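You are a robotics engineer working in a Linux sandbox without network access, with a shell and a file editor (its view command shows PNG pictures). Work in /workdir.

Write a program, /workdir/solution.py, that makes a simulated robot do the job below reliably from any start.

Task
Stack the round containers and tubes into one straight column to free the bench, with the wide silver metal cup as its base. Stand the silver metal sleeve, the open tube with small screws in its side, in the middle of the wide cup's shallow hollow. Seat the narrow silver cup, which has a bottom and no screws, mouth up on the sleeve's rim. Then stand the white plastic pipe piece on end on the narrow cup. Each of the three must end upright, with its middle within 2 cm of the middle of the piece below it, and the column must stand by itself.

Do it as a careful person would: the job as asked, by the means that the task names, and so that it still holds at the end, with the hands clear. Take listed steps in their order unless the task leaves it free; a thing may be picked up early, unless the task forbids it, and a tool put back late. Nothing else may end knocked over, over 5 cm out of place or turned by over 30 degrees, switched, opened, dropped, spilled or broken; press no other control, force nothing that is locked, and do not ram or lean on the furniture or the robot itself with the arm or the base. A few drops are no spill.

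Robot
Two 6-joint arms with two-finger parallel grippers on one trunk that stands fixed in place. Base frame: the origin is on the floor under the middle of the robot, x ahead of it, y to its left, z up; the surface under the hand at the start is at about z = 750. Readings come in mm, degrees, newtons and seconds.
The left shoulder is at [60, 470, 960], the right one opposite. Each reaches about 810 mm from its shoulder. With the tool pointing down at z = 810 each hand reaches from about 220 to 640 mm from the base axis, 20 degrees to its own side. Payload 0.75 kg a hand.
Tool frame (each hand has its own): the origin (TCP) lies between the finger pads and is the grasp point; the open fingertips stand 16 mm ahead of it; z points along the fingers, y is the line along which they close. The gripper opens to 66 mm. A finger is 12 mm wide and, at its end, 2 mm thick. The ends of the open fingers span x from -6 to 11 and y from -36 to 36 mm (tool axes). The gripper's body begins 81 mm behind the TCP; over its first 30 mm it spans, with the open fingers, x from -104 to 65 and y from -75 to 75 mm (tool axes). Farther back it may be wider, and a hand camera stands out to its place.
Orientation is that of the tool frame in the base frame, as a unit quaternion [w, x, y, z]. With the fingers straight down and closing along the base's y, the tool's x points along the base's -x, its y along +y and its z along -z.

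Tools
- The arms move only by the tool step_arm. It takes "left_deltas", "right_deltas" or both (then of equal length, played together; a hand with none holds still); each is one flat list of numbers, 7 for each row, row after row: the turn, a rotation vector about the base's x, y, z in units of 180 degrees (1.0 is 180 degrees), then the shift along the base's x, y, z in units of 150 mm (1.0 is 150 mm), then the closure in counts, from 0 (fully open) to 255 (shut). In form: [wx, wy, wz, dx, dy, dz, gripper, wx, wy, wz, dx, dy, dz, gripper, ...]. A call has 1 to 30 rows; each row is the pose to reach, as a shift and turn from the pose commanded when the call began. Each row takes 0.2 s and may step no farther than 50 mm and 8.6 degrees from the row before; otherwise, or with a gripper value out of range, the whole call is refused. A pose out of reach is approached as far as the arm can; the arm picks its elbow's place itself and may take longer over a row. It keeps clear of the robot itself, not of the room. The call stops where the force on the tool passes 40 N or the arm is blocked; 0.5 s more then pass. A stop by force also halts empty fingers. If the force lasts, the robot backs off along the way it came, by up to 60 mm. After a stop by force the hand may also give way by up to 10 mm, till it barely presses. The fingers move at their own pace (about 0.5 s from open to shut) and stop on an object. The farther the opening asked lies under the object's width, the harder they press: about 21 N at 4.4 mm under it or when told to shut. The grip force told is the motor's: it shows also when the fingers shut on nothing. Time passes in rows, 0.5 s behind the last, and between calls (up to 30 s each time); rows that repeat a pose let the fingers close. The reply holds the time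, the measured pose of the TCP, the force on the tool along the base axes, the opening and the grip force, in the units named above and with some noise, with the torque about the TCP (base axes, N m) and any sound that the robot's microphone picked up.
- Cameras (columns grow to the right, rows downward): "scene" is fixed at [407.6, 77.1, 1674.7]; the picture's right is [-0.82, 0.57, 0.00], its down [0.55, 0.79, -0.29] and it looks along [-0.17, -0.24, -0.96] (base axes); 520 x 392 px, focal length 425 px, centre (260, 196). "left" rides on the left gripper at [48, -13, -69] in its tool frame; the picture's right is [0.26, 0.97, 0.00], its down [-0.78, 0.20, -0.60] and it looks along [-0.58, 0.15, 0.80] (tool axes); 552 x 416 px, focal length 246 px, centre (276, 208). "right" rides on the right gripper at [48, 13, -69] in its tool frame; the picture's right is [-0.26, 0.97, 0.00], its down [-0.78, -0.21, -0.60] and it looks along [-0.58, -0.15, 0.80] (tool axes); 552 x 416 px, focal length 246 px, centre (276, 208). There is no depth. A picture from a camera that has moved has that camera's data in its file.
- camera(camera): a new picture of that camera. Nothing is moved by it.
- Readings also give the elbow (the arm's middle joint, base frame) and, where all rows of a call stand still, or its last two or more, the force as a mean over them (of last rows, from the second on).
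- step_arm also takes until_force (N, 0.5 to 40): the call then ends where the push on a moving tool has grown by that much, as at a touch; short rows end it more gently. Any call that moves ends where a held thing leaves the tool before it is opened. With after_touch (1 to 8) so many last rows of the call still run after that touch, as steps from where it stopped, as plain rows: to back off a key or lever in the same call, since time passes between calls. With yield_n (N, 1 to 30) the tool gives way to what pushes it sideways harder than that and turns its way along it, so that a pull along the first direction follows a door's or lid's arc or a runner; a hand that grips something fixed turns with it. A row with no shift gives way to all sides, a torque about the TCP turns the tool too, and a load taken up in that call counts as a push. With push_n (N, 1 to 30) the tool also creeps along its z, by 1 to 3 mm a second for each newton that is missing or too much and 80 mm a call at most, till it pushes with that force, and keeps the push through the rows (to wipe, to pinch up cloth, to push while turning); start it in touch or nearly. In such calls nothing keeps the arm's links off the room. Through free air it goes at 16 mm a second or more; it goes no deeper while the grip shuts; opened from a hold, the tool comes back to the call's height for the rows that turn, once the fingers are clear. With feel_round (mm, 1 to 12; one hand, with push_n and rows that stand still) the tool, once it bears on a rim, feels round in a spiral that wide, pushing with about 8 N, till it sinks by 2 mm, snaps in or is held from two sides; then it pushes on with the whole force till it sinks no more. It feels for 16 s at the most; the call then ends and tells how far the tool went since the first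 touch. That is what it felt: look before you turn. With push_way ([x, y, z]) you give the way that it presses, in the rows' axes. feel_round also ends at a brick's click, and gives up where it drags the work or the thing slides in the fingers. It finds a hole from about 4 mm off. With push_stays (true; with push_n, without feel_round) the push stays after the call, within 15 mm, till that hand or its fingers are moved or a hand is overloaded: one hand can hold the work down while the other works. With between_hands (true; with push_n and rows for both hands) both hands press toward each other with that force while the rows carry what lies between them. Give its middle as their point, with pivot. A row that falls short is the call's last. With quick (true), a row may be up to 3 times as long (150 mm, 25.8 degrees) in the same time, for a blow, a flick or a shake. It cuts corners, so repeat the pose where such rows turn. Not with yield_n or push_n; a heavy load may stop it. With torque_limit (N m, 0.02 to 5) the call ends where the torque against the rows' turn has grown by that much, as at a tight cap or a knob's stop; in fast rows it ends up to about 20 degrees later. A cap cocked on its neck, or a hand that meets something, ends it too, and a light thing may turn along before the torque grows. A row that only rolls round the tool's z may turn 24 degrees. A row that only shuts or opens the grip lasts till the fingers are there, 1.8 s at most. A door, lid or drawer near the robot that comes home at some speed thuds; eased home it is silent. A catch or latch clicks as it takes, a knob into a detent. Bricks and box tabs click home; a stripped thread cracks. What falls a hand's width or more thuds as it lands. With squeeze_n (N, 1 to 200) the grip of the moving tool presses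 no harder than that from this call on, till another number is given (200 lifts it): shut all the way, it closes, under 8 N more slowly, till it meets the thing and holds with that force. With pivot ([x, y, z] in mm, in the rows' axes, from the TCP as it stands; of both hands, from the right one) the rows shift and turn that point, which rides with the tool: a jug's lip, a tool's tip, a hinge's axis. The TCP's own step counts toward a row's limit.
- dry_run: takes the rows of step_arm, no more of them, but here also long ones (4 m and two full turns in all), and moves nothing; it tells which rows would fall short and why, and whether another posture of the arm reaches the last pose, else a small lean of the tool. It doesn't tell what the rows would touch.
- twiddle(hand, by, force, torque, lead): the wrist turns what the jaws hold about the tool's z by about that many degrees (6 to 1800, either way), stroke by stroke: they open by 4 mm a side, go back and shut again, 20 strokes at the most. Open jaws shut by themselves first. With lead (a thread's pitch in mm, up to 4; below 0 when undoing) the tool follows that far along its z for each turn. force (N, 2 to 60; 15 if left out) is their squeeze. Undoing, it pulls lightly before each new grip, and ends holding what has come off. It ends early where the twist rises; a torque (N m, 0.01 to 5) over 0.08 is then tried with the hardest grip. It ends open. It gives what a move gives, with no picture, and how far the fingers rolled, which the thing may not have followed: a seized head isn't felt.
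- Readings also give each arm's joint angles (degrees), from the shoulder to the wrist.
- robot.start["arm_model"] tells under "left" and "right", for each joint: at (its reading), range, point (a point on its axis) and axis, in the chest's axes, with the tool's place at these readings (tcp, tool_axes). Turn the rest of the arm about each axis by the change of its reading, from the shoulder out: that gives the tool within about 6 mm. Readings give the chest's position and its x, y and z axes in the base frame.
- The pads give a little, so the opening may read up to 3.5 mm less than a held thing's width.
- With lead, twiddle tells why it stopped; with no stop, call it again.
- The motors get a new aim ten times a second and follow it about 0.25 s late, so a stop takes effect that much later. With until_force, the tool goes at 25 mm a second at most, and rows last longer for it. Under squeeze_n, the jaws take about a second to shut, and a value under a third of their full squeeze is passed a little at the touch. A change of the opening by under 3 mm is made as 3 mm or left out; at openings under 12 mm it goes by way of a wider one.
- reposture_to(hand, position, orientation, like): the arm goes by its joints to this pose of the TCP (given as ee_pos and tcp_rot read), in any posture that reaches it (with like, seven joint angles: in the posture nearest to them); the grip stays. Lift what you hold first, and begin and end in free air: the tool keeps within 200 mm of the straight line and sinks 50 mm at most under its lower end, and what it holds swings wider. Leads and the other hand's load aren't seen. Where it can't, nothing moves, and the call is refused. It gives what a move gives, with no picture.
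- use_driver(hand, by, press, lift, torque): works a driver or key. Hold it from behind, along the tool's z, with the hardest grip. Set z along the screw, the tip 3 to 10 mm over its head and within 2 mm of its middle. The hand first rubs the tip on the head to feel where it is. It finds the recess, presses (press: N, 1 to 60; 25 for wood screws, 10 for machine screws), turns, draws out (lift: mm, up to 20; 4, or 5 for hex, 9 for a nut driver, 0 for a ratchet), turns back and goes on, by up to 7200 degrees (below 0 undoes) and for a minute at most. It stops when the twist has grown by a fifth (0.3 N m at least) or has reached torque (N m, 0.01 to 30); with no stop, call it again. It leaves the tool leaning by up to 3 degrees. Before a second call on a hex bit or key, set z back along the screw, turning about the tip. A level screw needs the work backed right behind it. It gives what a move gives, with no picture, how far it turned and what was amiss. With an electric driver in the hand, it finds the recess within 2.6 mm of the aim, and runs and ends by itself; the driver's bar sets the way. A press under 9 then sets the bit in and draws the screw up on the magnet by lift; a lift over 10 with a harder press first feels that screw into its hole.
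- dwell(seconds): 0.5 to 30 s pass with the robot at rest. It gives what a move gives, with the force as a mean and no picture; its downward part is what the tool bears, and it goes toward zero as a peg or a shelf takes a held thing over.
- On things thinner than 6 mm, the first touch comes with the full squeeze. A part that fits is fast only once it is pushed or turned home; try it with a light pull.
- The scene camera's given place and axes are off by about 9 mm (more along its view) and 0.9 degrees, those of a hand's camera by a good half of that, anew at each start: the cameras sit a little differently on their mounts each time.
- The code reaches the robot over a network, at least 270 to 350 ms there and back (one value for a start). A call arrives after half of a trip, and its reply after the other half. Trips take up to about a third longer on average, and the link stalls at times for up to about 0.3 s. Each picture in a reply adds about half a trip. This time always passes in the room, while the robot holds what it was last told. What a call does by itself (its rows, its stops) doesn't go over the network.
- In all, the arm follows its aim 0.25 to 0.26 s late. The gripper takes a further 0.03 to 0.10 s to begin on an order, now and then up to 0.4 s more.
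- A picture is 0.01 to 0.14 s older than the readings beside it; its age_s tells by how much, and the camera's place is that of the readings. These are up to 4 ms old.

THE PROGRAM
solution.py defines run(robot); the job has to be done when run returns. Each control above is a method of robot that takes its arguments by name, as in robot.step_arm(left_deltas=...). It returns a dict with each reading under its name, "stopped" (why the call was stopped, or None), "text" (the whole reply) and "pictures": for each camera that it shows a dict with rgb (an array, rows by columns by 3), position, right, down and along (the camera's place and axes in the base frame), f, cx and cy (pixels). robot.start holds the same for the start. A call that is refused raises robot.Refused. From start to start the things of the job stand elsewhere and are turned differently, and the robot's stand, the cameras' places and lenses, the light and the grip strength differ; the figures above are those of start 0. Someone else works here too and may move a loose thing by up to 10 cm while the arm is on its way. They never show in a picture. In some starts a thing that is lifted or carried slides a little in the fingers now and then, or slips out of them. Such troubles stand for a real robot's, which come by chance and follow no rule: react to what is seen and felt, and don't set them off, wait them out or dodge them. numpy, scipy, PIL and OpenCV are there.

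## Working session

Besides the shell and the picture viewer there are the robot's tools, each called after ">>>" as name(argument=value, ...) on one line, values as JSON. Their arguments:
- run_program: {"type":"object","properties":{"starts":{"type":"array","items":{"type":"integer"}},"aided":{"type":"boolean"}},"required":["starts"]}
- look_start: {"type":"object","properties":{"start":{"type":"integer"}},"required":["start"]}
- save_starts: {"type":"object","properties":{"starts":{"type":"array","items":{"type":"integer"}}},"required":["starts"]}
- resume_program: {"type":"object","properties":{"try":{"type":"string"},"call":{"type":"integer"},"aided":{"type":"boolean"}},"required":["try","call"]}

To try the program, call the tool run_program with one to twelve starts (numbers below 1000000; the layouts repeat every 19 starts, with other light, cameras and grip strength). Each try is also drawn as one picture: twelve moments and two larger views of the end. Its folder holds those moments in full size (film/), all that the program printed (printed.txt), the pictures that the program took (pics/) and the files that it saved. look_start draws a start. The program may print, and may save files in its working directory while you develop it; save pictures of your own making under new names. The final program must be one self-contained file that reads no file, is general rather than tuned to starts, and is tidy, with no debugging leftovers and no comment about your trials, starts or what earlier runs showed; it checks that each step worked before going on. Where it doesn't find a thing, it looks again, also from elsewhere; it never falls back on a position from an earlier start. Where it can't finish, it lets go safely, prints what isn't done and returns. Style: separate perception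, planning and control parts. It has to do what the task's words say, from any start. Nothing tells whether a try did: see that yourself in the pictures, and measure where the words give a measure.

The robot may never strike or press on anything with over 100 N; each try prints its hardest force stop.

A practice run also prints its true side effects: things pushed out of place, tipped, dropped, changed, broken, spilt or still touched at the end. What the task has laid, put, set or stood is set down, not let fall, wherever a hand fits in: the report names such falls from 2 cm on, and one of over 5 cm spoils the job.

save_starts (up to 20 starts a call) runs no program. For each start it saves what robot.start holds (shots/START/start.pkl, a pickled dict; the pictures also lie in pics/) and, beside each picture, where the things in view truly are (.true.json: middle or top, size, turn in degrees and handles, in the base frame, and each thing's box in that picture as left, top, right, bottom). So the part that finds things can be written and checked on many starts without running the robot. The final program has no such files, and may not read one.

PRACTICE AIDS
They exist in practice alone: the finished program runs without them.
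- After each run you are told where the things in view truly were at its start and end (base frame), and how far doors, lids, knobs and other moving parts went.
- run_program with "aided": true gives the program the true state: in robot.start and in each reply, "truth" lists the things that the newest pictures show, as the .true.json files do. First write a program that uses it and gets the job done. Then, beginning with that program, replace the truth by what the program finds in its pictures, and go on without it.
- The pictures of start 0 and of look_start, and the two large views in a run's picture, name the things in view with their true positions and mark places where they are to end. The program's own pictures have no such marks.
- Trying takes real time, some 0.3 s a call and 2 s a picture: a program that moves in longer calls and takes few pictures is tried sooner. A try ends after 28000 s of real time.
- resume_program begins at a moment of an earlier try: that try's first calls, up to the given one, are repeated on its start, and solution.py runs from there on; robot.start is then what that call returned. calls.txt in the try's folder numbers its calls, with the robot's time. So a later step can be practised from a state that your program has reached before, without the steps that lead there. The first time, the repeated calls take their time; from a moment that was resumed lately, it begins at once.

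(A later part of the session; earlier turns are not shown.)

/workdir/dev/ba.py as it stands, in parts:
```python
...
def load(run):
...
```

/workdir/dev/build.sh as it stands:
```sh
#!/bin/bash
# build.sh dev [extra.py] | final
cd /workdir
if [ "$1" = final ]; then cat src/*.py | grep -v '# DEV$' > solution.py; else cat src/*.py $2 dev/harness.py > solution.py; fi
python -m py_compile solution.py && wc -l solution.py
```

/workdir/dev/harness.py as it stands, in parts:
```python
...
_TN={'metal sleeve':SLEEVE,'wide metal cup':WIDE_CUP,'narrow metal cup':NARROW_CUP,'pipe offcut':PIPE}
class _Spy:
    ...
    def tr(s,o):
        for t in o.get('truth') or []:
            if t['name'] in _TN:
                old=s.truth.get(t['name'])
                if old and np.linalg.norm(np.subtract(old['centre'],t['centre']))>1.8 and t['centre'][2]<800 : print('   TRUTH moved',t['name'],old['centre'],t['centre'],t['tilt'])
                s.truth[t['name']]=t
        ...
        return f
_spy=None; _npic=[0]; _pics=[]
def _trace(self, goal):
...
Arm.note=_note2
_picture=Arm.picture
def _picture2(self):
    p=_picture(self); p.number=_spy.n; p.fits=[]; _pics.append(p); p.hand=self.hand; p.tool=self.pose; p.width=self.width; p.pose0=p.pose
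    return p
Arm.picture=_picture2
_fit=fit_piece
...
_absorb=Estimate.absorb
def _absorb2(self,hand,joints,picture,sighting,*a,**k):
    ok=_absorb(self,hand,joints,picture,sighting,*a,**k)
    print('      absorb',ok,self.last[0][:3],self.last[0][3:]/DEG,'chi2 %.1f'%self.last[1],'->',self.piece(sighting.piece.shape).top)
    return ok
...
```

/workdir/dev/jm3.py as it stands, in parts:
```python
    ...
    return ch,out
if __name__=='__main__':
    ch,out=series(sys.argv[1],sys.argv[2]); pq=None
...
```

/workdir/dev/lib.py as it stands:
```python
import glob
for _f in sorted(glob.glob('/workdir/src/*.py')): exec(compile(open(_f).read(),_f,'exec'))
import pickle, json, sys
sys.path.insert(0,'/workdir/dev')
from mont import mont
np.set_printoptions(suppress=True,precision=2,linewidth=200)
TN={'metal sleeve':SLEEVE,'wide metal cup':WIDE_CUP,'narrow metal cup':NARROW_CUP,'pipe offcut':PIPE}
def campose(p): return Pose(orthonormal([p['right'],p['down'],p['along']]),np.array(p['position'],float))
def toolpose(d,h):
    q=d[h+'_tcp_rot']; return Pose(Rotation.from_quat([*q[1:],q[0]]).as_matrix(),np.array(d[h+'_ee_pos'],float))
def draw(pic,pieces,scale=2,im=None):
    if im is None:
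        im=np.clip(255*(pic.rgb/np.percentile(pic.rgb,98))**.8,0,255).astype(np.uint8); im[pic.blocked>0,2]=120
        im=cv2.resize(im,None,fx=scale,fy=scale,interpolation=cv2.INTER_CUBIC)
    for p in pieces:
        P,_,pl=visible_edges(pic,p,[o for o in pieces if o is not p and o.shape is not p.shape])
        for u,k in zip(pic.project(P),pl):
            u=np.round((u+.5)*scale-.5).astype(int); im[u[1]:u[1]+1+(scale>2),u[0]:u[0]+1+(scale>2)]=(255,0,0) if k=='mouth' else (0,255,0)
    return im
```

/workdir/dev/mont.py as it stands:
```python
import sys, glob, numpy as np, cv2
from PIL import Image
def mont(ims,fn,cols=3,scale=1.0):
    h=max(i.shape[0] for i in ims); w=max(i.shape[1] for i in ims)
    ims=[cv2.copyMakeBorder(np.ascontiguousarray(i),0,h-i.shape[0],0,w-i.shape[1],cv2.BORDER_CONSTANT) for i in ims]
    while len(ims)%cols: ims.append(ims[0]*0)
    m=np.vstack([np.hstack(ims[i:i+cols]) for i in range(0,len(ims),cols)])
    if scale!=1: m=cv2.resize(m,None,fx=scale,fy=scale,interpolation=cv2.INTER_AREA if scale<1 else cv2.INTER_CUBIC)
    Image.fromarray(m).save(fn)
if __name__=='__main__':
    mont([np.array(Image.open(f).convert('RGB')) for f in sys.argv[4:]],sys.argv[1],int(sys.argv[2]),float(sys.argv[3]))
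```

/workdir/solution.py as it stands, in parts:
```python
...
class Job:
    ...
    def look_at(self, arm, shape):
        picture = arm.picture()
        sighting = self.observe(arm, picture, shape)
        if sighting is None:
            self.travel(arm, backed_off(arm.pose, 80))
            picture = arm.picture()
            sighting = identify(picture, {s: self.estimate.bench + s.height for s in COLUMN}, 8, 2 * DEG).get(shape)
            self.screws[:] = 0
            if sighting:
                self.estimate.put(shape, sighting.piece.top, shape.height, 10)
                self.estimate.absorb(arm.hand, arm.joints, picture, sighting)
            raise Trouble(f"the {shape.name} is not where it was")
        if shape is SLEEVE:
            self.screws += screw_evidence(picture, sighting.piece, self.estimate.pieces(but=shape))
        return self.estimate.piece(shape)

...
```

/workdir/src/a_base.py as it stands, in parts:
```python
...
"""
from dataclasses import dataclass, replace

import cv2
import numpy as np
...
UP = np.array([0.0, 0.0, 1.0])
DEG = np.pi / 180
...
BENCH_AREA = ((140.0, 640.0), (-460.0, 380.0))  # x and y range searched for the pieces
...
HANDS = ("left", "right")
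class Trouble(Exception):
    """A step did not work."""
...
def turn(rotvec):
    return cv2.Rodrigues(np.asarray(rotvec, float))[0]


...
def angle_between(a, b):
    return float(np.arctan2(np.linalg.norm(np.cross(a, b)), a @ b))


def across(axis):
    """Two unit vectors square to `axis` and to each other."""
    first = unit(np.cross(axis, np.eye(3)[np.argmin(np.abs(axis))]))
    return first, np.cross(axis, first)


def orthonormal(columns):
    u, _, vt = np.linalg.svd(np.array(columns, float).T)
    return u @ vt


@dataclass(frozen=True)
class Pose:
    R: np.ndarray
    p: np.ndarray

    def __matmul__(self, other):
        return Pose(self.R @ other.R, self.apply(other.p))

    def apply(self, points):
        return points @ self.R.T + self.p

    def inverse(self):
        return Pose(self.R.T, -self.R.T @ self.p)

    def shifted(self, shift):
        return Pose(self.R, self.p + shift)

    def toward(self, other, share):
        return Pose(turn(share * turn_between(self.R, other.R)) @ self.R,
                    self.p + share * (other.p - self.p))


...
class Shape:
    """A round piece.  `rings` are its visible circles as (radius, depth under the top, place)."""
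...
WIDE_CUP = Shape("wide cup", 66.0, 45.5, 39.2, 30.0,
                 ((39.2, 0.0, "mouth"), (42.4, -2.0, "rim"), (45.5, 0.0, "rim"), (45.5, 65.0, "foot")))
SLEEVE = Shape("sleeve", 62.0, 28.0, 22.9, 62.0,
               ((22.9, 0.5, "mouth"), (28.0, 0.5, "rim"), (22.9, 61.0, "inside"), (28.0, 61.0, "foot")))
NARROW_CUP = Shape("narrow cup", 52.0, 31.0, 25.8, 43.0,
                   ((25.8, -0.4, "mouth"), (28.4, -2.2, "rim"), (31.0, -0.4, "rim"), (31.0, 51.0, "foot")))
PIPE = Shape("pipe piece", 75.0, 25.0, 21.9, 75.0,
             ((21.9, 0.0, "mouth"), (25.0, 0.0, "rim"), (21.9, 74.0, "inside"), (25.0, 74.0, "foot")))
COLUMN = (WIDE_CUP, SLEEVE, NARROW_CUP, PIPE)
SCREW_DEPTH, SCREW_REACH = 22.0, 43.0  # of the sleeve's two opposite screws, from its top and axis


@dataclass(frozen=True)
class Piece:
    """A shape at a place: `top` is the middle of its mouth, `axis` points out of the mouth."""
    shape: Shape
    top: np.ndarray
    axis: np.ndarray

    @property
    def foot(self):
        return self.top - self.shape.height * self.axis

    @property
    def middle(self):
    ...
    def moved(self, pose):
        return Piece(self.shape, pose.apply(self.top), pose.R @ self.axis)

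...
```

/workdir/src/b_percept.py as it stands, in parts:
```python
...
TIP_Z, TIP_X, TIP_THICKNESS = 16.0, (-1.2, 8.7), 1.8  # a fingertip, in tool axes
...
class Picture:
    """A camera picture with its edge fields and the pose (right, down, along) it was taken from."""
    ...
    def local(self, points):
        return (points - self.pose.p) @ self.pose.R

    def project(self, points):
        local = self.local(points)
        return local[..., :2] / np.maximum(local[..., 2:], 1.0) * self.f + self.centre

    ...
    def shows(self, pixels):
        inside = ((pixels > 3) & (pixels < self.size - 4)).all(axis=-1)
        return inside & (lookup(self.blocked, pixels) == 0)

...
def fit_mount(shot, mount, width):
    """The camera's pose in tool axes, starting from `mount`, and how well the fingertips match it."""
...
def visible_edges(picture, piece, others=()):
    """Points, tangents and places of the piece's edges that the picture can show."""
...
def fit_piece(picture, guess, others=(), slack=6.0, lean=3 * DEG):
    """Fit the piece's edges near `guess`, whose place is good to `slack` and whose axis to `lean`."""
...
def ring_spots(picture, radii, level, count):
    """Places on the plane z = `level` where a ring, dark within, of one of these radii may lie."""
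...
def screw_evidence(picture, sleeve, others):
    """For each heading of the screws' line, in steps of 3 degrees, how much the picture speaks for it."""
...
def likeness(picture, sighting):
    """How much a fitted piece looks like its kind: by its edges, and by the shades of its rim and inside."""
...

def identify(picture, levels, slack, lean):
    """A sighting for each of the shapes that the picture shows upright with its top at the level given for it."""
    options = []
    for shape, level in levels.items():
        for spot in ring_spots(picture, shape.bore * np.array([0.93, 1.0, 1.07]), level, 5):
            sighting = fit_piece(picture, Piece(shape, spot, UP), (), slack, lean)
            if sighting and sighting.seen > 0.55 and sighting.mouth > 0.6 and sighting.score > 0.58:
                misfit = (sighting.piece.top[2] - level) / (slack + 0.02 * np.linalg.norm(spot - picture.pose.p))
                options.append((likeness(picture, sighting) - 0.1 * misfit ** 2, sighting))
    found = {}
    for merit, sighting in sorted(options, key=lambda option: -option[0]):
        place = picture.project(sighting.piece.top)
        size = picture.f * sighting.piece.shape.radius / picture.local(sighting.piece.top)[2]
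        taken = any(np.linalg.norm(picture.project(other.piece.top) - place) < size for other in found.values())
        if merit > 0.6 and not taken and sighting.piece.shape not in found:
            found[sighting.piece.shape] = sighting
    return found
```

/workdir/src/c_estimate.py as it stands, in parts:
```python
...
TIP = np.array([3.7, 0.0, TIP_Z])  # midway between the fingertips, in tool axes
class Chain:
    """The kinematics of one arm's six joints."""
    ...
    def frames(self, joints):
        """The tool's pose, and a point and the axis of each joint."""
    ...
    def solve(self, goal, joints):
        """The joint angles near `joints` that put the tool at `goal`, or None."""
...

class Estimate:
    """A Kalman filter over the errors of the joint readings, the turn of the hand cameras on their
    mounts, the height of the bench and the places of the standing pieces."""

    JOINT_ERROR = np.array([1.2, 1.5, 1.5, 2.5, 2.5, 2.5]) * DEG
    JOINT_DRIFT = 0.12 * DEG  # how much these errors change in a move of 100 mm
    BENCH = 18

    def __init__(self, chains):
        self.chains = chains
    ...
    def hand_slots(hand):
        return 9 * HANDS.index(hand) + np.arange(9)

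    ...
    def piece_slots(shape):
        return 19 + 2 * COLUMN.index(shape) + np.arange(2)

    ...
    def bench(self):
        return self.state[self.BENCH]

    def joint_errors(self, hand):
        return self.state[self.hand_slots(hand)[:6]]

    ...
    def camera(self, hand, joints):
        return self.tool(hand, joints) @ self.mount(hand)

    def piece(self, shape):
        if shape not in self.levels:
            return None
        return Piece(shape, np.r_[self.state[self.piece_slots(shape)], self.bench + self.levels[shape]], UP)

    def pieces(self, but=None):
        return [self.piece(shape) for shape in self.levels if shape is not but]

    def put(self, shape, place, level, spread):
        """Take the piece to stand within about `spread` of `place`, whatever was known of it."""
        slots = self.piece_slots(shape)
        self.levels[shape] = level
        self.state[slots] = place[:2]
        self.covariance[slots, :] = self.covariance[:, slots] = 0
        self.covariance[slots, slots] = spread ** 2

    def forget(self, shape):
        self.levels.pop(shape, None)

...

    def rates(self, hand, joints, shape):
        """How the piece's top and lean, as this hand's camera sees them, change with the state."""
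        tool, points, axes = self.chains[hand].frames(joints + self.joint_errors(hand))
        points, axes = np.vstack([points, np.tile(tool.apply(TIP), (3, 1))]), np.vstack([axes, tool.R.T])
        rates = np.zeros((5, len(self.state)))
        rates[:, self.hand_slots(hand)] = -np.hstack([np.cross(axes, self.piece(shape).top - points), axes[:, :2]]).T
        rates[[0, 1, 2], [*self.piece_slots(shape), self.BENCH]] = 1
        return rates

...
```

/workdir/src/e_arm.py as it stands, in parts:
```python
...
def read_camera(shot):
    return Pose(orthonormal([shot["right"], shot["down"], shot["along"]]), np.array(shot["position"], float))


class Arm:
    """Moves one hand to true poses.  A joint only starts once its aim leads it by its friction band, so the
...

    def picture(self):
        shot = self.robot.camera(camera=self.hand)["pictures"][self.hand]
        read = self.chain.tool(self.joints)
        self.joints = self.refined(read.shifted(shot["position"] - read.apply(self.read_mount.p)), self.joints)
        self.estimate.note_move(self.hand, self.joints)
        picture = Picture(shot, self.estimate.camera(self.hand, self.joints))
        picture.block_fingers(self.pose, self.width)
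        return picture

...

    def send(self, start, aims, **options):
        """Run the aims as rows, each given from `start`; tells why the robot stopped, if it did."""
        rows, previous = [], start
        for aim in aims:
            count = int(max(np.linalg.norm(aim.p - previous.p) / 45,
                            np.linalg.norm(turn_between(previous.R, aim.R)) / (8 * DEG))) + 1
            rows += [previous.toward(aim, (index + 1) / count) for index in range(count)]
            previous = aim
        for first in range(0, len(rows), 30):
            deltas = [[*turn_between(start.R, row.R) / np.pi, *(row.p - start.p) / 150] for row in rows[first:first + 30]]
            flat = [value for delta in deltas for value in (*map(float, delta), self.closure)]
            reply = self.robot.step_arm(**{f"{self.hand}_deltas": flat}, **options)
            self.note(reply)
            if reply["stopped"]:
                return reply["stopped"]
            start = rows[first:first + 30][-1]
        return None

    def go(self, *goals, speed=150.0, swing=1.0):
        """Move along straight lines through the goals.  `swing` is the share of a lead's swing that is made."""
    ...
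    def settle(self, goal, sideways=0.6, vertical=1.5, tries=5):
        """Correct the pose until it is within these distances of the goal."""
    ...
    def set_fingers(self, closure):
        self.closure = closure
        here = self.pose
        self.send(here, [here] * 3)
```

View /workdir/start0/pics/000_scene.png

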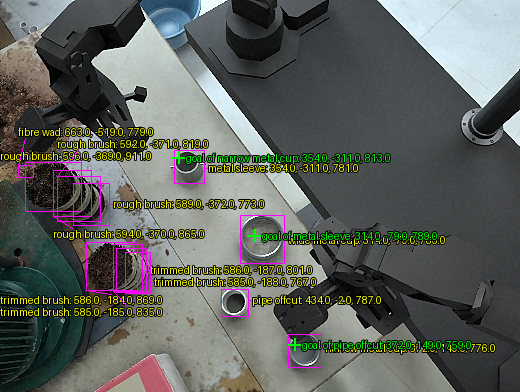

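```bash
cd /workdir && cat dev/t_det2.py; cat dev/t_plan.py; ls runs/011_start0 | head -40
```

```text
from lib import *
rows=sum((pickle.load(open(f'det{i}.pkl','rb')) for i in (0,30)),[])
q=np.array([r['q'] for r in rows if r['k']=='mount']); print('mount q',np.sort(q)[:16],np.median(q))
print([ (r['s'],r['cam'][0],r['name'][:3]) for r in rows if r['k']=='miss' and r['cam']=='scene'])
pc=lambda a:np.nanpercentile(a,[2,10,50,90,98])
for cams in (('scene',),('left','right')):
  print(cams)
  for true in [s.name for s in COLUMN]+[None]:
    for sh in COLUMN:
        F=[r['fits'][sh.name] for r in rows if r['k']=='spot' and r['cam'] in cams and r['true']==true and sh.name in r['fits'] and r['fits'][sh.name][2]>.6]
        if len(F)>3: print(f'{str(true):11s} as {sh.name:11s}',len(F),'mouth',pc([f[0] for f in F]),'body',pc([f[1] for f in F]),'dz',pc([f[3] for f in F]).round())
        if len(F)>3 and (true==sh.name or true is None and sh in (WIDE_CUP,SLEEVE)): print('        rim',pc([np.median(f[5].mean(1)) for f in F]),'in',pc([np.median(f[6].mean(1)) for f in F]),'in15',pc([np.percentile(f[6].mean(1),15) for f in F]),'rimblue',pc([np.median(f[5][:,2]-f[5][:,0]) for f in F]),'inblue',pc([np.median(f[6][:,2]-f[6][:,0]) for f in F]))
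exec(open('/workdir/dev/lib.py').read())
import time
def truth(s):
    T={}
    for c in ('scene','left','right'):
        for t in json.load(open(f'/workdir/shots/{s}/pics/000_{c}.true.json'))['things']:
            T[(t['name'],tuple(t['centre']))]=t
    return list(T.values())
for s in range(19):
    for s2 in (s,s+19,s+38):
        T=truth(s2)
        if len({t['name'] for t in T}&set(TN))==4: break
    st=pickle.load(open(f'/workdir/shots/{s2}/start.pkl','rb'))
    chest=Pose(orthonormal(st['chest axes']),np.array(st['chest position']))
    E=Estimate({h:Chain(st['arm_model'][h],chest) for h in HANDS})
    for h in HANDS: E.mounts[h]=toolpose(st,h).inverse()@campose(st['pictures'][h])
    clutter=[Piece(Shape('b',t['size'][2],t['size'][0]/2,0,0,()),np.array(t['centre'])+[0,0,t['size'][2]/2],UP) for t in T if 'brush' in t['name']]
    for t in T:
        if t['name'] in TN: E.put(TN[t['name']],t['centre'],TN[t['name']].height,1)
        if t['name']=='metal sleeve': scr=(t['yaw']+90)*DEG
    P=Planner(E); line=f'{s:2d} W{E.piece(WIDE_CUP).top[:2]} '
    t0=time.time()
    for base,sh in zip(COLUMN,COLUMN[1:]):
        b=E.piece(base); seat=b.top-(0 if base is SLEEVE else base.floor)*UP
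        pc=E.piece(sh)
        try:
            tr=P.transfer(pc,seat,scr if sh is SLEEVE else None)
            pk=tr.pick_pose(pc); pl=tr.place_pose(pc.moved(pk.inverse()),seat)
            o=hand_outline(E.mount(tr.hand).p)
            cl=min(c.distance(p.apply(o)).min() for c in clutter for p in (pk,pl))
            line+=f'| {tr.hand[0]} t{tr.tilt/DEG:.0f} h{tr.pick_heading/DEG:4.0f},{tr.place_heading/DEG:4.0f} c{P.cost:4.1f} cl{cl:4.0f} '
        except Trouble: line+='| FAIL '
        E.put(sh,seat,seat[2]+sh.height-750,1)
    print(line,'%.1fs'%(time.time()-t0))
calls.txt
film
film.png
log.pkl
ov_003.png
ov_005.png
ov_007.png
ov_010.png
ov_019.png
ov_021.png
ov_025.png
ov_032.png
ov_036.png
ov_038.png
ov_040.png
ov_042.png
pics
printed.txt
solution.py
views.pkl
```

```bash
cd /workdir && export OMP_NUM_THREADS=1 OPENBLAS_NUM_THREADS=1 && python dev/t_plan.py; python dev/mont.py dev/m.png 3 0.9 runs/011_start0/ov_003.png runs/011_start0/ov_005.png runs/011_start0/ov_007.png runs/011_start0/ov_019.png runs/011_start0/ov_032.png runs/011_start0/ov_038.png
cat > dev/t_id.py <<'E'
exec(open('/workdir/dev/lib.py').read())
import time
ok=0;wrong=0;miss=0
for s in range(0,59):
    st=pickle.load(open(f'/workdir/shots/{s}/start.pkl','rb'))
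    T={TN[t['name']]:np.array(t['centre']) for c in ('scene','left','right') for t in json.load(open(f'/workdir/shots/{s}/pics/000_{c}.true.json'))['things'] if t['name'] in TN}
    p=Picture(st['pictures']['scene'],campose(st['pictures']['scene']))
    f=identify(p,{sh:750+sh.height for sh in COLUMN},20,2*DEG)
    for sh in COLUMN:
        if sh not in f: miss+=1; continue
        if sh in T and np.linalg.norm((f[sh].piece.top-T[sh])[:2])<40: ok+=1
        else:
            wrong+=1; print(s,sh.name,f[sh].piece.top,'%.2f'%f[sh].score,[k.name for k,v in T.items() if np.linalg.norm((f[sh].piece.top-v)[:2])<40])
print(ok,wrong,miss)
E
time python dev/t_id.py
```

```text
 0 W[314. -79.] | r t10 h   8,  47 c 0.6 cl 100 | l t15 h -36, -65 c 0.5 cl 180 | l t25 h -42, -55 c 0.8 cl 145  0.5s
 1 W[401. -62.] | r t15 h  60,  40 c 1.0 cl  78 | l t20 h -49, -57 c 1.1 cl 129 | r t30 h  65,  40 c 1.7 cl 124  0.6s
 2 W[471.  69.] | l t35 h -67, -24 c 2.7 cl 140 | l t15 h -29, -34 c 0.2 cl 145 | l t15 h -48, -34 c 0.3 cl 171  0.5s
 3 W[422. -20.] | r t15 h  88,  41 c 1.3 cl  92 | l t15 h -38, -54 c 0.8 cl 132 | l t25 h -17, -44 c 0.9 cl 149  0.6s
 4 W[289. -33.] | r t10 h  34,  52 c 0.5 cl  85 | l t15 h -34, -56 c 0.4 cl 199 | l t15 h -40, -56 c 0.4 cl 133  0.4s
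 5 W[ 327. -122.] | r t15 h  34,  42 c 0.2 cl  27 | l t25 h -40, -66 c 1.3 cl 194 | r t10 h  37,  42 c 1.1 cl 110  0.7s
 6 W[480. -50.] | r t15 h  28,  35 c 0.2 cl  47 | l t35 h-114, -41 c 5.5 cl 158 | r t30 h  58,  35 c 1.6 cl 129  1.0s
 7 W[336. -51.] | r t10 h  38,  47 c 0.5 cl  96 | l t15 h -52, -52 c 0.4 cl 161 | l t20 h -21, -52 c 0.7 cl 196  0.5s
 8 W[249. -40.] | l t20 h -69, -60 c 0.8 cl  41 | l t15 h -34, -60 c 0.4 cl 166 | l t15 h -40, -60 c 0.4 cl  97  0.4s
 9 W[497. -16.] | r t20 h  67,  46 c 1.2 cl  78 | l t30 h  -9, -38 c 1.9 cl 163 | r t25 h  42,  46 c 1.4 cl 133  1.0s
10 W[454.  35.] | r t25 h  -7,  52 c 1.5 cl 122 | l t15 h -34, -38 c 0.4 cl 163 | l t20 h -51, -38 c 0.4 cl 164  0.7s
11 W[490. -73.] | r t15 h  30,  33 c 0.2 cl  27 | r t25 h  57,  33 c 0.8 cl 128 | r t20 h  39,  33 c 0.3 cl 139  0.4s
12 W[336. -17.] | r t15 h  75,  49 c 1.2 cl 107 | l t20 h -47, -50 c 0.4 cl  87 | l t20 h -61, -50 c 0.6 cl 209  0.5s
13 W[ 382. -120.] | r t10 h  36,  37 c 0.5 cl 111 | r t20 h  76,  37 c 1.5 cl 147 | r t20 h  19,  37 c 1.2 cl 156  0.9s
14 W[340. -55.] | r t15 h  60,  46 c 1.0 cl  19 | l t15 h -40, -52 c 0.3 cl 210 | l t20 h -36, -52 c 0.4 cl 218  0.4s
15 W[447. -95.] | r t10 h  48,  34 c 0.5 cl  59 | l t35 h -74, -56 c 3.1 cl 105 | r t20 h  53,  34 c 0.4 cl  90  0.7s
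16 W[456. -99.] | r t15 h  50,  33 c 0.3 cl  51 | l t35 h -90, -55 c 5.6 cl  66 | l t40 h  -8, -55 c 5.0 cl  72  1.1s
17 W[447. -27.] | l t25 h -54, -42 c 0.8 cl 132 | l t20 h -83, -52 c 2.1 cl 155 | l t25 h -15, -52 c 1.8 cl 162  0.8s
18 W[300. -28.] | r t15 h  44,  51 c 0.5 cl  88 | l t10 h -37, -54 c 0.6 cl 147 | l t15 h -41, -54 c 0.4 cl 183  0.5s
214 0 22
real	0m48.079s
user	0m46.843s
sys	0m0.914s
```

View /workdir/dev/m.png

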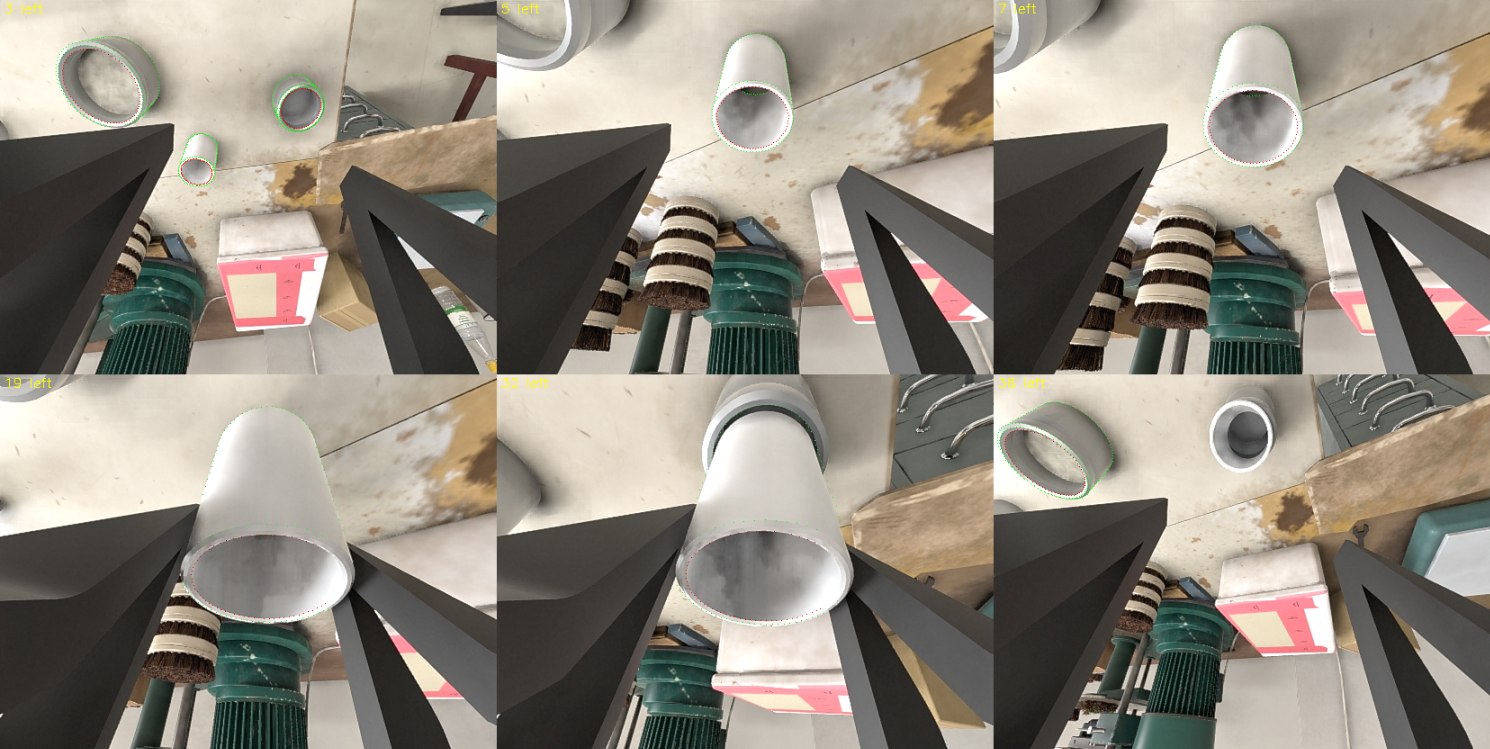

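```bash
cd /workdir && cp -r src dev/src_v1 && python - <<'E'
import re
def sub(fn,a,b):
    s=open(fn).read(); assert s.count(a)==1,(fn,a,s.count(a)); open(fn,'w').write(s.replace(a,b))
sub('src/a_base.py','52.0, 31.0, 25.8, 43.0,','52.0, 31.0, 25.8, 46.0,')
sub('src/a_base.py','''COLUMN = (WIDE_CUP, SLEEVE, NARROW_CUP, PIPE)
SCREW_DEPTH, SCREW_REACH = 22.0, 43.0  # of the sleeve's two opposite screws, from its top and axis
''','''SCREW_DEPTH, SCREW_REACH = 22.0, 43.0  # of the sleeve's two opposite screws, from its top and axis

COLUMN = (WIDE_CUP, SLEEVE, NARROW_CUP, PIPE)
BELOW = dict(zip(COLUMN[1:], COLUMN))


def sinks(shape):
    """How far the piece goes into the one below it: to the floor where it fits the hollow."""
    return BELOW[shape].floor if shape.radius < BELOW[shape].bore else 0.0


def column_level(shape):
    """The height of the piece's top over the bench, once it is in the column."""
    return shape.height + (column_level(BELOW[shape]) - sinks(shape) if shape in BELOW else 0.0)
''')
sub('src/a_base.py','''def across(axis):''','''def apart(a, b):
    """The distance between two points, seen from above."""
    return float(np.linalg.norm((a - b)[:2]))


def across(axis):''')
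s=open('src/b_percept.py').read()
i=s.index('def identify(')
s=s[:i]+'''def same_spot(picture, piece, other):
    """Whether the mouths of two pieces cover each other in the picture."""
    size = picture.f * max(piece.shape.radius, other.shape.radius) / picture.local(piece.top)[2]
    return np.linalg.norm(picture.project(piece.top) - picture.project(other.top)) < size


def identify(picture, wanted, slack, lean, known=()):
    """Sightings of upright pieces, away from the `known` ones.  `wanted` lists (shape, height of its top)."""
    options = []
    for shape, level in wanted:
        for spot in ring_spots(picture, shape.bore * np.array([0.93, 1.0, 1.07]), level, 6):
            guess = Piece(shape, spot, UP)
            if any(same_spot(picture, guess, other) for other in known):
                continue
            sighting = fit_piece(picture, guess, known, slack, lean)
            if sighting and sighting.seen > 0.55 and sighting.mouth > 0.6 and sighting.score > 0.58:
                misfit = (sighting.piece.top[2] - level) / (slack + 0.02 * np.linalg.norm(spot - picture.pose.p))
                options.append((likeness(picture, sighting) - 0.1 * misfit ** 2, sighting))
    found = {}
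    for merit, sighting in sorted(options, key=lambda option: -option[0]):
        taken = any(same_spot(picture, sighting.piece, other.piece) for other in found.values())
        if merit > 0.6 and not taken and sighting.piece.shape not in found:
            found[sighting.piece.shape] = sighting
    return found


'''
open('src/b_percept.py','w').write(s)

s=open('src/c_estimate.py').read()
i=s.index('    def rates(self')
s=s[:i]+'''    def rates(self, view, point, shape=None):
        """How the place and the lean of something at `point`, as this view shows them, change with the state."""
        tool, points, axes = self.chains[view.hand].frames(view.joints + self.joint_errors(view.hand))
        points, axes = np.vstack([points, np.tile(tool.apply(TIP), (3, 1))]), np.vstack([axes, tool.R.T])
        rates = np.zeros((5, len(self.state)))
        rates[:, self.hand_slots(view.hand)] = -np.hstack([np.cross(axes, point - points), axes[:, :2]]).T
        rates[2, self.BENCH] = 1
        if shape:
            rates[[0, 1], self.piece_slots(shape)] = 1
        return rates

    def doubt(self, view, point, shape=None):
        """How far off along x, y and z, and how much leaning, something at `point` may appear in this view."""
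        rates = self.rates(view, point, shape)
        spread = 2.5 * np.sqrt(np.diag(rates @ self.covariance @ rates.T))
        return spread[:3], max(spread[3:].max(), 1.5 * DEG)

    def absorb(self, view, sighting, limit=25.0):
        """Learn from a sighting, unless it is too far from what is expected."""
        shape = sighting.piece.shape
        noise = sighting.noise(view.picture)
        in_camera = sighting.piece.moved(view.picture.pose.inverse())
        before = self.state.copy()
        for _ in range(3):
            seen, top = in_camera.moved(self.camera(view.hand, view.joints)), self.piece(shape).top
            rates = self.rates(view, top, shape)
            error = np.r_[seen.top - top, np.cross(UP, seen.axis)[:2]] + rates @ (self.state - before)
            weight = np.linalg.inv(rates @ self.covariance @ rates.T + noise)
            gain = self.covariance @ rates.T @ weight
            self.state = before + gain @ error
        self.last = (error, error @ weight @ error)  # DEV
        if error @ weight @ error > limit:
            self.state = before
            return False
        self.covariance -= gain @ rates @ self.covariance
        self.covariance = (self.covariance + self.covariance.T) / 2
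        return True


class Tracker:
    """Keeps the estimate in step with what the pictures show."""

    NEAR = 300.0  # a piece that is told apart from nearer than this overrules what was known

    def __init__(self, estimate):
        self.estimate = estimate
        self.placed = set()    # the pieces that have been stood on the column
        self.last_places = {}  # of the pieces that have gone missing
        self.screw_votes = np.zeros(60)

    def screws(self, shape):
        """The heading of the line of the piece's screws, if it has any and they have been seen."""
        return self.screw_votes.argmax() * 3 * DEG if shape is SLEEVE and self.screw_votes.max() > 1 else None

    def seat(self, shape):
        """Where the piece's foot belongs."""
        return self.estimate.piece(BELOW[shape]).top - sinks(shape) * UP

    def offset(self, shape):
        """How far the piece is from the middle of the one below it; infinite unless it stands on that one."""
        below = self.estimate.piece(BELOW[shape])
        if below is None or self.estimate.levels.get(shape) != column_level(shape):
            return np.inf
        return apart(self.estimate.piece(shape).top, below.top)

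    def lose(self, shape, place=None):
        self.last_places[shape] = self.estimate.piece(shape).top if place is None else place
        self.estimate.forget(shape)

    def levels(self, shape):
        return sorted({shape.height, column_level(shape) if shape in self.placed else shape.height})

    def wanted(self, shapes):
        return [(shape, self.estimate.bench + level) for shape in shapes for level in self.levels(shape)]

    def adopt(self, piece, spread):
        """Take the piece to stand where it was seen, with the lower part of the column if it stands that high."""
        estimate, shape = self.estimate, piece.shape
        level = min(self.levels(shape), key=lambda level: abs(estimate.bench + level - piece.top[2]))
        lower = COLUMN[:COLUMN.index(shape)] if level > shape.height else ()
        for other in estimate.pieces(but=shape):
            if other.shape not in lower and apart(other.top, piece.top) < max(other.shape.radius, shape.radius):
                self.lose(other.shape)
        for part in lower:
            if estimate.piece(part) is None or apart(estimate.piece(part).top, piece.top) > SLEEVE.radius:
                estimate.put(part, piece.top, column_level(part), spread)
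        estimate.put(shape, piece.top, level, spread)
        if shape is SLEEVE:
            self.screw_votes[:] = 0

    def overview(self, picture, shapes):
        """Look for these pieces in a picture of the scene camera."""
        for sighting in identify(picture, self.wanted(shapes), 20.0, 2 * DEG, self.estimate.pieces()).values():
            self.adopt(sighting.piece, 16.0)

    def scan(self, view, held=None):
        """Tell apart the pieces in a hand camera's picture; gives the shapes that were seen."""
        estimate, picture = self.estimate, view.picture
        picture.pose = estimate.camera(view.hand, view.joints)
        slack, lean = estimate.doubt(view, picture.pose.apply(np.array([0, 0, 250.0])))
        slack, lean = np.clip(slack[2], 8, 25), min(lean, 5 * DEG)
        fixed = [piece for piece in estimate.pieces() if self.offsets_in_column(piece.shape)] + ([held] if held else [])
        loose = [shape for shape in COLUMN if all(shape is not piece.shape for piece in fixed)]
        seen, taken_from = set(), picture.pose
        for shape, sighting in identify(picture, self.wanted(loose), slack, lean, fixed).items():
            near = np.linalg.norm(sighting.piece.top - taken_from.p) < self.NEAR
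            if estimate.piece(shape) is not None and estimate.absorb(view, sighting):
                seen.add(shape)
            elif near or (estimate.piece(shape) is None
                          and not any(same_spot(picture, sighting.piece, other) for other in estimate.pieces())):
                self.adopt(sighting.piece, 60.0)
                if estimate.absorb(view, sighting):
                    seen.add(shape)
                else:
                    self.lose(shape)
            if shape is SLEEVE and shape in seen:
                self.screw_votes += screw_evidence(picture, sighting.piece, estimate.pieces(but=shape))
        return seen

    def offsets_in_column(self, shape):
        """Whether the piece is part of a column of two or more."""
        return self.offset(shape if shape in BELOW else SLEEVE) < np.inf

    def follow(self, view, shape, held=None):
        """Look for the piece where it should be; tells whether it is there."""
        estimate, picture = self.estimate, view.picture
        picture.pose = estimate.camera(view.hand, view.joints)
        expected, others = estimate.piece(shape), estimate.pieces(but=shape) + ([held] if held else [])
        slack, lean = estimate.doubt(view, expected.top, shape)
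        for slack in (max(slack.max(), 4.0), max(slack.max(), 12.0)):
            sighting = fit_piece(picture, expected, others, slack, lean)
            if sighting and sighting.seen > 0.2 and sighting.mouth > 0.5 and sighting.score > 0.5:
                break
        else:
            return False
        if not estimate.absorb(view, sighting):
            estimate.put(shape, expected.top, estimate.levels[shape], slack)
            if not estimate.absorb(view, sighting):
                return False
        if shape is SLEEVE and held is None:
            self.screw_votes += screw_evidence(picture, sighting.piece, others)
        return True

    def in_hand(self, view, held):
        """The held piece in the camera's axes, or None; `held` is how it last lay there."""
        picture, mount = view.picture, self.estimate.mount(view.hand)
        in_tool, best = held.moved(mount), None
        for slide, pivot in ((0, 0), (8, 0), (16, 0), (0, 12), (0, -12), (8, 12), (8, -12), (0, 24), (0, -24)):
            rotation = turn([0, pivot * DEG, 0])
            slip = Pose(rotation, TIP - rotation @ (TIP + slide * in_tool.axis))
            sighting = fit_piece(picture, in_tool.moved(picture.pose @ mount.inverse() @ slip), (), 6.0, 5 * DEG)
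            if sighting and sighting.seen > 0.3 and (best is None or sighting.score > best.score):
                best = sighting
            if best and best.score > 0.62:
                break
        return best.piece.moved(picture.pose.inverse()) if best and best.score > 0.48 else None


'''
s=s.replace('''class Estimate:
''','''@dataclass(frozen=True)
class View:
    """A hand camera's picture, with the joint readings at which it was taken."""
    hand: str
    joints: np.ndarray
    picture: Picture


class Estimate:
''')
open('src/c_estimate.py','w').write(s)
E
cat > src/d_plan.py <<'E'
# ======================================================================================
# Planning
# ======================================================================================

GRIP_DEPTH = 21.0    # of the fingertips under a piece's top
STAND_OFF = 85.0     # along the fingers, for a close look at a piece
LOOK_OFF = 170.0     # along the fingers, for a first look at it
CARRY_GAP = 18.0     # between a carried piece and what it passes over
ENTRY_LEAN = 12 * DEG  # of a piece that is led into a close hollow


def hand_pose(point, heading, tilt):
    """The pose with the fingertips at `point`, the fingers leaning by `tilt` to point toward `heading`."""
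    rotation = turn(heading * UP) @ turn([0, -tilt, 0]) @ np.diag([-1.0, 1.0, -1.0])
    return Pose(rotation, point - rotation @ TIP)


def pick_pose(piece, heading, tilt):
    """The pose in which the middle of the pads' touch lies on the piece's axis."""
    return backed_off(hand_pose(piece.top - 0.6 * GRIP_DEPTH * UP, heading, tilt), -0.4 * GRIP_DEPTH / np.cos(tilt))


def place_pose(held, foot, heading, lean=0.0):
    """The pose that puts the foot of `held`, given in tool axes, at `foot`; its top leans back toward the arm."""
    rotation = hand_pose(foot, 0, 0).R
    axis = rotation @ held.axis
    righting = turn(np.cross(axis, UP) / np.sinc(angle_between(axis, UP) / np.pi))
    rotation = turn(heading * UP) @ turn([0, -lean, 0]) @ righting @ rotation
    return Pose(rotation, foot - rotation @ held.foot)


def backed_off(pose, distance):
    return pose.shifted(-distance * pose.R[:, 2])


def raised_to(pose, level, point=TIP):
    """The pose, raised as far as needed to bring `point`, given in tool axes, up to `level`."""
    return pose.shifted(max(level - pose.apply(point)[2], 0) * UP)


def forward(heading):
    return np.array([np.cos(heading), np.sin(heading), 0.0])


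def fits_closely(shape):
    return 0 < BELOW[shape].bore - shape.radius < 3


def hand_outline(camera):
    """Points on the open hand, in tool axes."""
    fingers = [(x + lean * back, side * (y + flare * back), TIP_Z - back)
               for back in range(0, 81, 16) for x, lean in ((-6, -0.2), (11, 0.2)) for side in (-1, 1)
               for y, flare in ((33, 0.1), (36, 0.42))]
    body = [(x, y, z) for x in np.linspace(-104, 65, 8) for y in np.linspace(-75, 75, 7) for z in (-81, -111)]
    wrist = [(x, y, z) for x in (-50, 0, 50) for y in (-50, 0, 50) for z in (-150, -200, -240)]
    lens = camera + [(x, y, z) for x in (-18, 18) for y in (-22, 0, 22) for z in (-20, 5)]
    return np.vstack([fingers, body, wrist, lens])


@dataclass(frozen=True)
class Grip:
    hand: str
    tilt: float
    heading: float

    def pose(self, piece):
        return pick_pose(piece, self.heading, self.tilt)

    def resembles(self, other):
        return other.hand == self.hand and other.tilt == self.tilt and abs(other.heading - self.heading) < 6 * DEG


class Planner:
    def __init__(self, estimate):
        self.estimate = estimate

    def joints_for(self, hand, pose, near=None):
        """The joint readings at which the tool truly is at `pose`, or None."""
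        chain, errors = self.estimate.chains[hand], self.estimate.joint_errors(hand)
        if self.stretch(hand, pose) > 0.993:
            return None
        joints = chain.solve(pose, chain.home if near is None else near + errors)
        return None if joints is None else joints - errors

    def stretch(self, hand, pose):
        chain = self.estimate.chains[hand]
        return np.linalg.norm(pose.apply(chain.wrist) - chain.shoulder) / chain.span

    def bearing(self, hand, point):
        return float(np.arctan2(*(point - self.estimate.chains[hand].shoulder)[1::-1]))

    def within_reach(self, hand, pose):
        """The pose, drawn in toward the shoulder as far as needed."""
        for _ in range(60):
            if self.stretch(hand, pose) < 0.975:
                break
            pose = pose.shifted(-5 * forward(self.bearing(hand, pose.p)))
        return pose

    def carry_level(self, shape):
        """The height at which the foot of this piece passes over the others."""
        return max([other.top[2] for other in self.estimate.pieces(but=shape)] + [self.estimate.bench + PIPE.height]) + CARRY_GAP

    def travel_level(self):
        """The height at which the fingertips pass over everything on the bench."""
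        return self.estimate.bench + column_level(COLUMN[-1]) + 35

    def strain(self, hand, poses, obstacles):
        """How awkward these poses are: near the arm's limits or near other pieces; infinite if one is impossible."""
        limits = self.estimate.chains[hand].limits
        stretch = max(self.stretch(hand, pose) for pose in poses)
        if stretch > 0.985:
            return np.inf
        outline = hand_outline(self.estimate.mount(hand).p)
        points = np.vstack([pose.apply(outline) for pose in poses])
        room = min([piece.distance(points).min() for piece in obstacles] + [points[:, 2].min() - self.estimate.bench + 10])
        if room < 3:
            return np.inf
        joints, bend = None, np.inf
        for pose in poses:
            joints = self.joints_for(hand, pose, joints)
            if joints is None or abs(joints[3]) > 100 * DEG or joints[4] < 12 * DEG \
                    or min((joints - limits[:, 0]).min(), (limits[:, 1] - joints).min()) < 6 * DEG:
                return np.inf
            bend = min(bend, joints[4])
        return (max(stretch - 0.93, 0) / 0.03) ** 2 + (max(30 - room, 0) / 10) ** 2 + (max(30 - bend / DEG, 0) / 10) ** 2

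    def best_heading(self, hand, point, poses, obstacles, dislike=lambda heading: 0.0):
        """The cost and the best heading of a hand at `point` that has to take the `poses(heading)`."""
        best = (np.inf, None)
        for swing in sorted(np.arange(-100, 101, 10) * DEG, key=abs):
            heading = self.bearing(hand, point) + swing
            cost = (swing / (50 * DEG)) ** 2 + 0.5 * (heading / (90 * DEG)) ** 2 + dislike(heading)
            if cost < best[0]:
                cost += self.strain(hand, poses(heading), obstacles)
                best = min(best, (cost, heading), key=lambda option: option[0])
        return best

    def picking(self, hand, piece, tilt, screws, former):
        def poses(heading):
            pose = pick_pose(piece, heading, tilt)
            lift = max(self.carry_level(piece.shape) - piece.foot[2], 0) * UP
            return [pose, backed_off(pose, STAND_OFF / 2), backed_off(pose, STAND_OFF), pose.shifted(lift)]

        def dislike(heading):
            change = 0.0 if former is None or former.resembles(Grip(hand, tilt, heading)) else 0.6
            off_screws = np.pi / 2 if screws is None else np.arcsin(abs(np.cos(heading - screws)))
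            return np.inf if off_screws < 33 * DEG else change + (max(55 * DEG - off_screws, 0) / (20 * DEG)) ** 2

        return self.best_heading(hand, piece.top, poses, self.estimate.pieces(but=piece.shape), dislike)

    def placing(self, hand, held, seat):
        """The cost and the best heading for standing `held`, given in tool axes, with its foot at `seat`."""
        def poses(heading):
            pose = place_pose(held, seat, heading)
            over = raised_to(pose, self.carry_level(held.shape), held.foot)
            leaning = [place_pose(held, seat + sinks(held.shape) * UP, heading, ENTRY_LEAN)] * fits_closely(held.shape)
            return [pose, backed_off(pose, STAND_OFF), over] + leaning

        beside = [other for other in self.estimate.pieces(but=held.shape) if apart(other.top, seat) > 25]
        return self.best_heading(hand, seat, poses, beside)

    def grip(self, piece, seat, screws=None, former=None):
        """The best way to take `piece` so that it can be stood at `seat`; a `former` choice is favoured."""
        best = (np.inf, None)
        for tilt in sorted(np.arange(5, 51, 5) * DEG, key=lambda tilt: abs(tilt - 16 * DEG)):
            for hand in HANDS:
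                cost = ((tilt - 16 * DEG) / (14 * DEG)) ** 2 + (former is not None and former.hand != hand)
                if cost < best[0]:
                    pick_cost, heading = self.picking(hand, piece, tilt, screws, former)
                    cost += pick_cost
                if cost < best[0]:
                    cost += self.placing(hand, piece.moved(pick_pose(piece, heading, tilt).inverse()), seat)[0]
                if cost < best[0]:
                    best = (cost, Grip(hand, tilt, heading))
        self.cost = best[0]  # DEV
        if best[1] is None:
            raise Trouble(f"no hand can take the {piece.shape.name} and reach the column with it")
        return best[1]

    def lookout(self, hand, point, distance):
        """A pose from which the hand's camera has a clear view of `point`, or None."""
        for tilt in np.array([10, 20, 0, 30, 40]) * DEG:
            pose = raised_to(backed_off(hand_pose(point, 0.6 * self.bearing(hand, point), tilt), distance), self.travel_level())
            if self.strain(hand, [pose], ()) < 1.5:
                return pose
        return None

    def sweep(self, hands, around):
        """Hands and poses that look over the whole bench, beginning near the point `around`."""
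        (near, far), (right, left) = BENCH_AREA
        points = [np.array([x, y, self.estimate.bench + 60]) for x in np.linspace(near + 60, far - 110, 4)
                  for y in np.linspace(right + 150, left - 150, 4)]
        for point in [np.r_[around[:2], self.estimate.bench + 60]] + sorted(points, key=lambda p: apart(p, around)):
            hand = min(hands, key=lambda hand: apart(point, self.estimate.chains[hand].shoulder))
            pose = self.lookout(hand, point, 210.0)
            if pose:
                yield hand, pose

    def side_views(self, view, held, base, over):
        """Poses near `over` from which the held piece hides little of `base`, the best first."""
        taken_from, options = view.picture.pose @ self.estimate.mount(view.hand).inverse(), []
        for ahead, aside, up in product((-40, -20, 0, 20), (-80, -60, -40, 40, 60, 80), (0, 25)):
            pose = over.shifted(ahead * np.cross(over.R[:, 1], UP) + aside * over.R[:, 1] + up * UP)
            places = visible_edges(view.picture, base.moved(taken_from @ pose.inverse()), [held.moved(taken_from)])[2]
            options.append(((places == "mouth").sum() + 0.2 * len(places) - 0.25 * np.linalg.norm(pose.p - over.p), pose))
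        for _, pose in sorted(options, key=lambda option: -option[0]):
            if self.strain(view.hand, [pose], self.estimate.pieces()) < np.inf:
                yield pose

    def free_spot(self, hand, held, near):
        """A place on the bench near `near` where the held piece can be stood, and the heading for it."""
        for distance, angle in product((0, 40, 80, 120), np.radians([180, 135, 225, 90, 270])):
            spot = np.r_[near[:2], self.estimate.bench] + distance * forward(angle)
            if all(apart(spot, other.top) > other.shape.radius + SCREW_REACH + 15 for other in self.estimate.pieces()):
                heading = self.placing(hand, held, spot)[1]
                if heading is not None:
                    return spot, heading
        raise Trouble(f"there is no room to put the {held.shape.name} down")


E
python - <<'E'
def sub(fn,a,b):
    s=open(fn).read(); assert s.count(a)==1,(fn,a,s.count(a)); open(fn,'w').write(s.replace(a,b))
import os; os.chdir('/workdir')
sub('src/a_base.py','from dataclasses import dataclass, replace\n','from dataclasses import dataclass, replace\nfrom itertools import islice, product\n')
sub('src/e_arm.py','    def picture(self):','    def view(self):')
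sub('src/e_arm.py','''self.width)
        return picture''','''self.width)
        return View(self.hand, self.joints, picture)''')
sub('src/e_arm.py','''            reply = self.robot.step_arm(**{f"{self.hand}_deltas": flat}, **options)
''','''            try:
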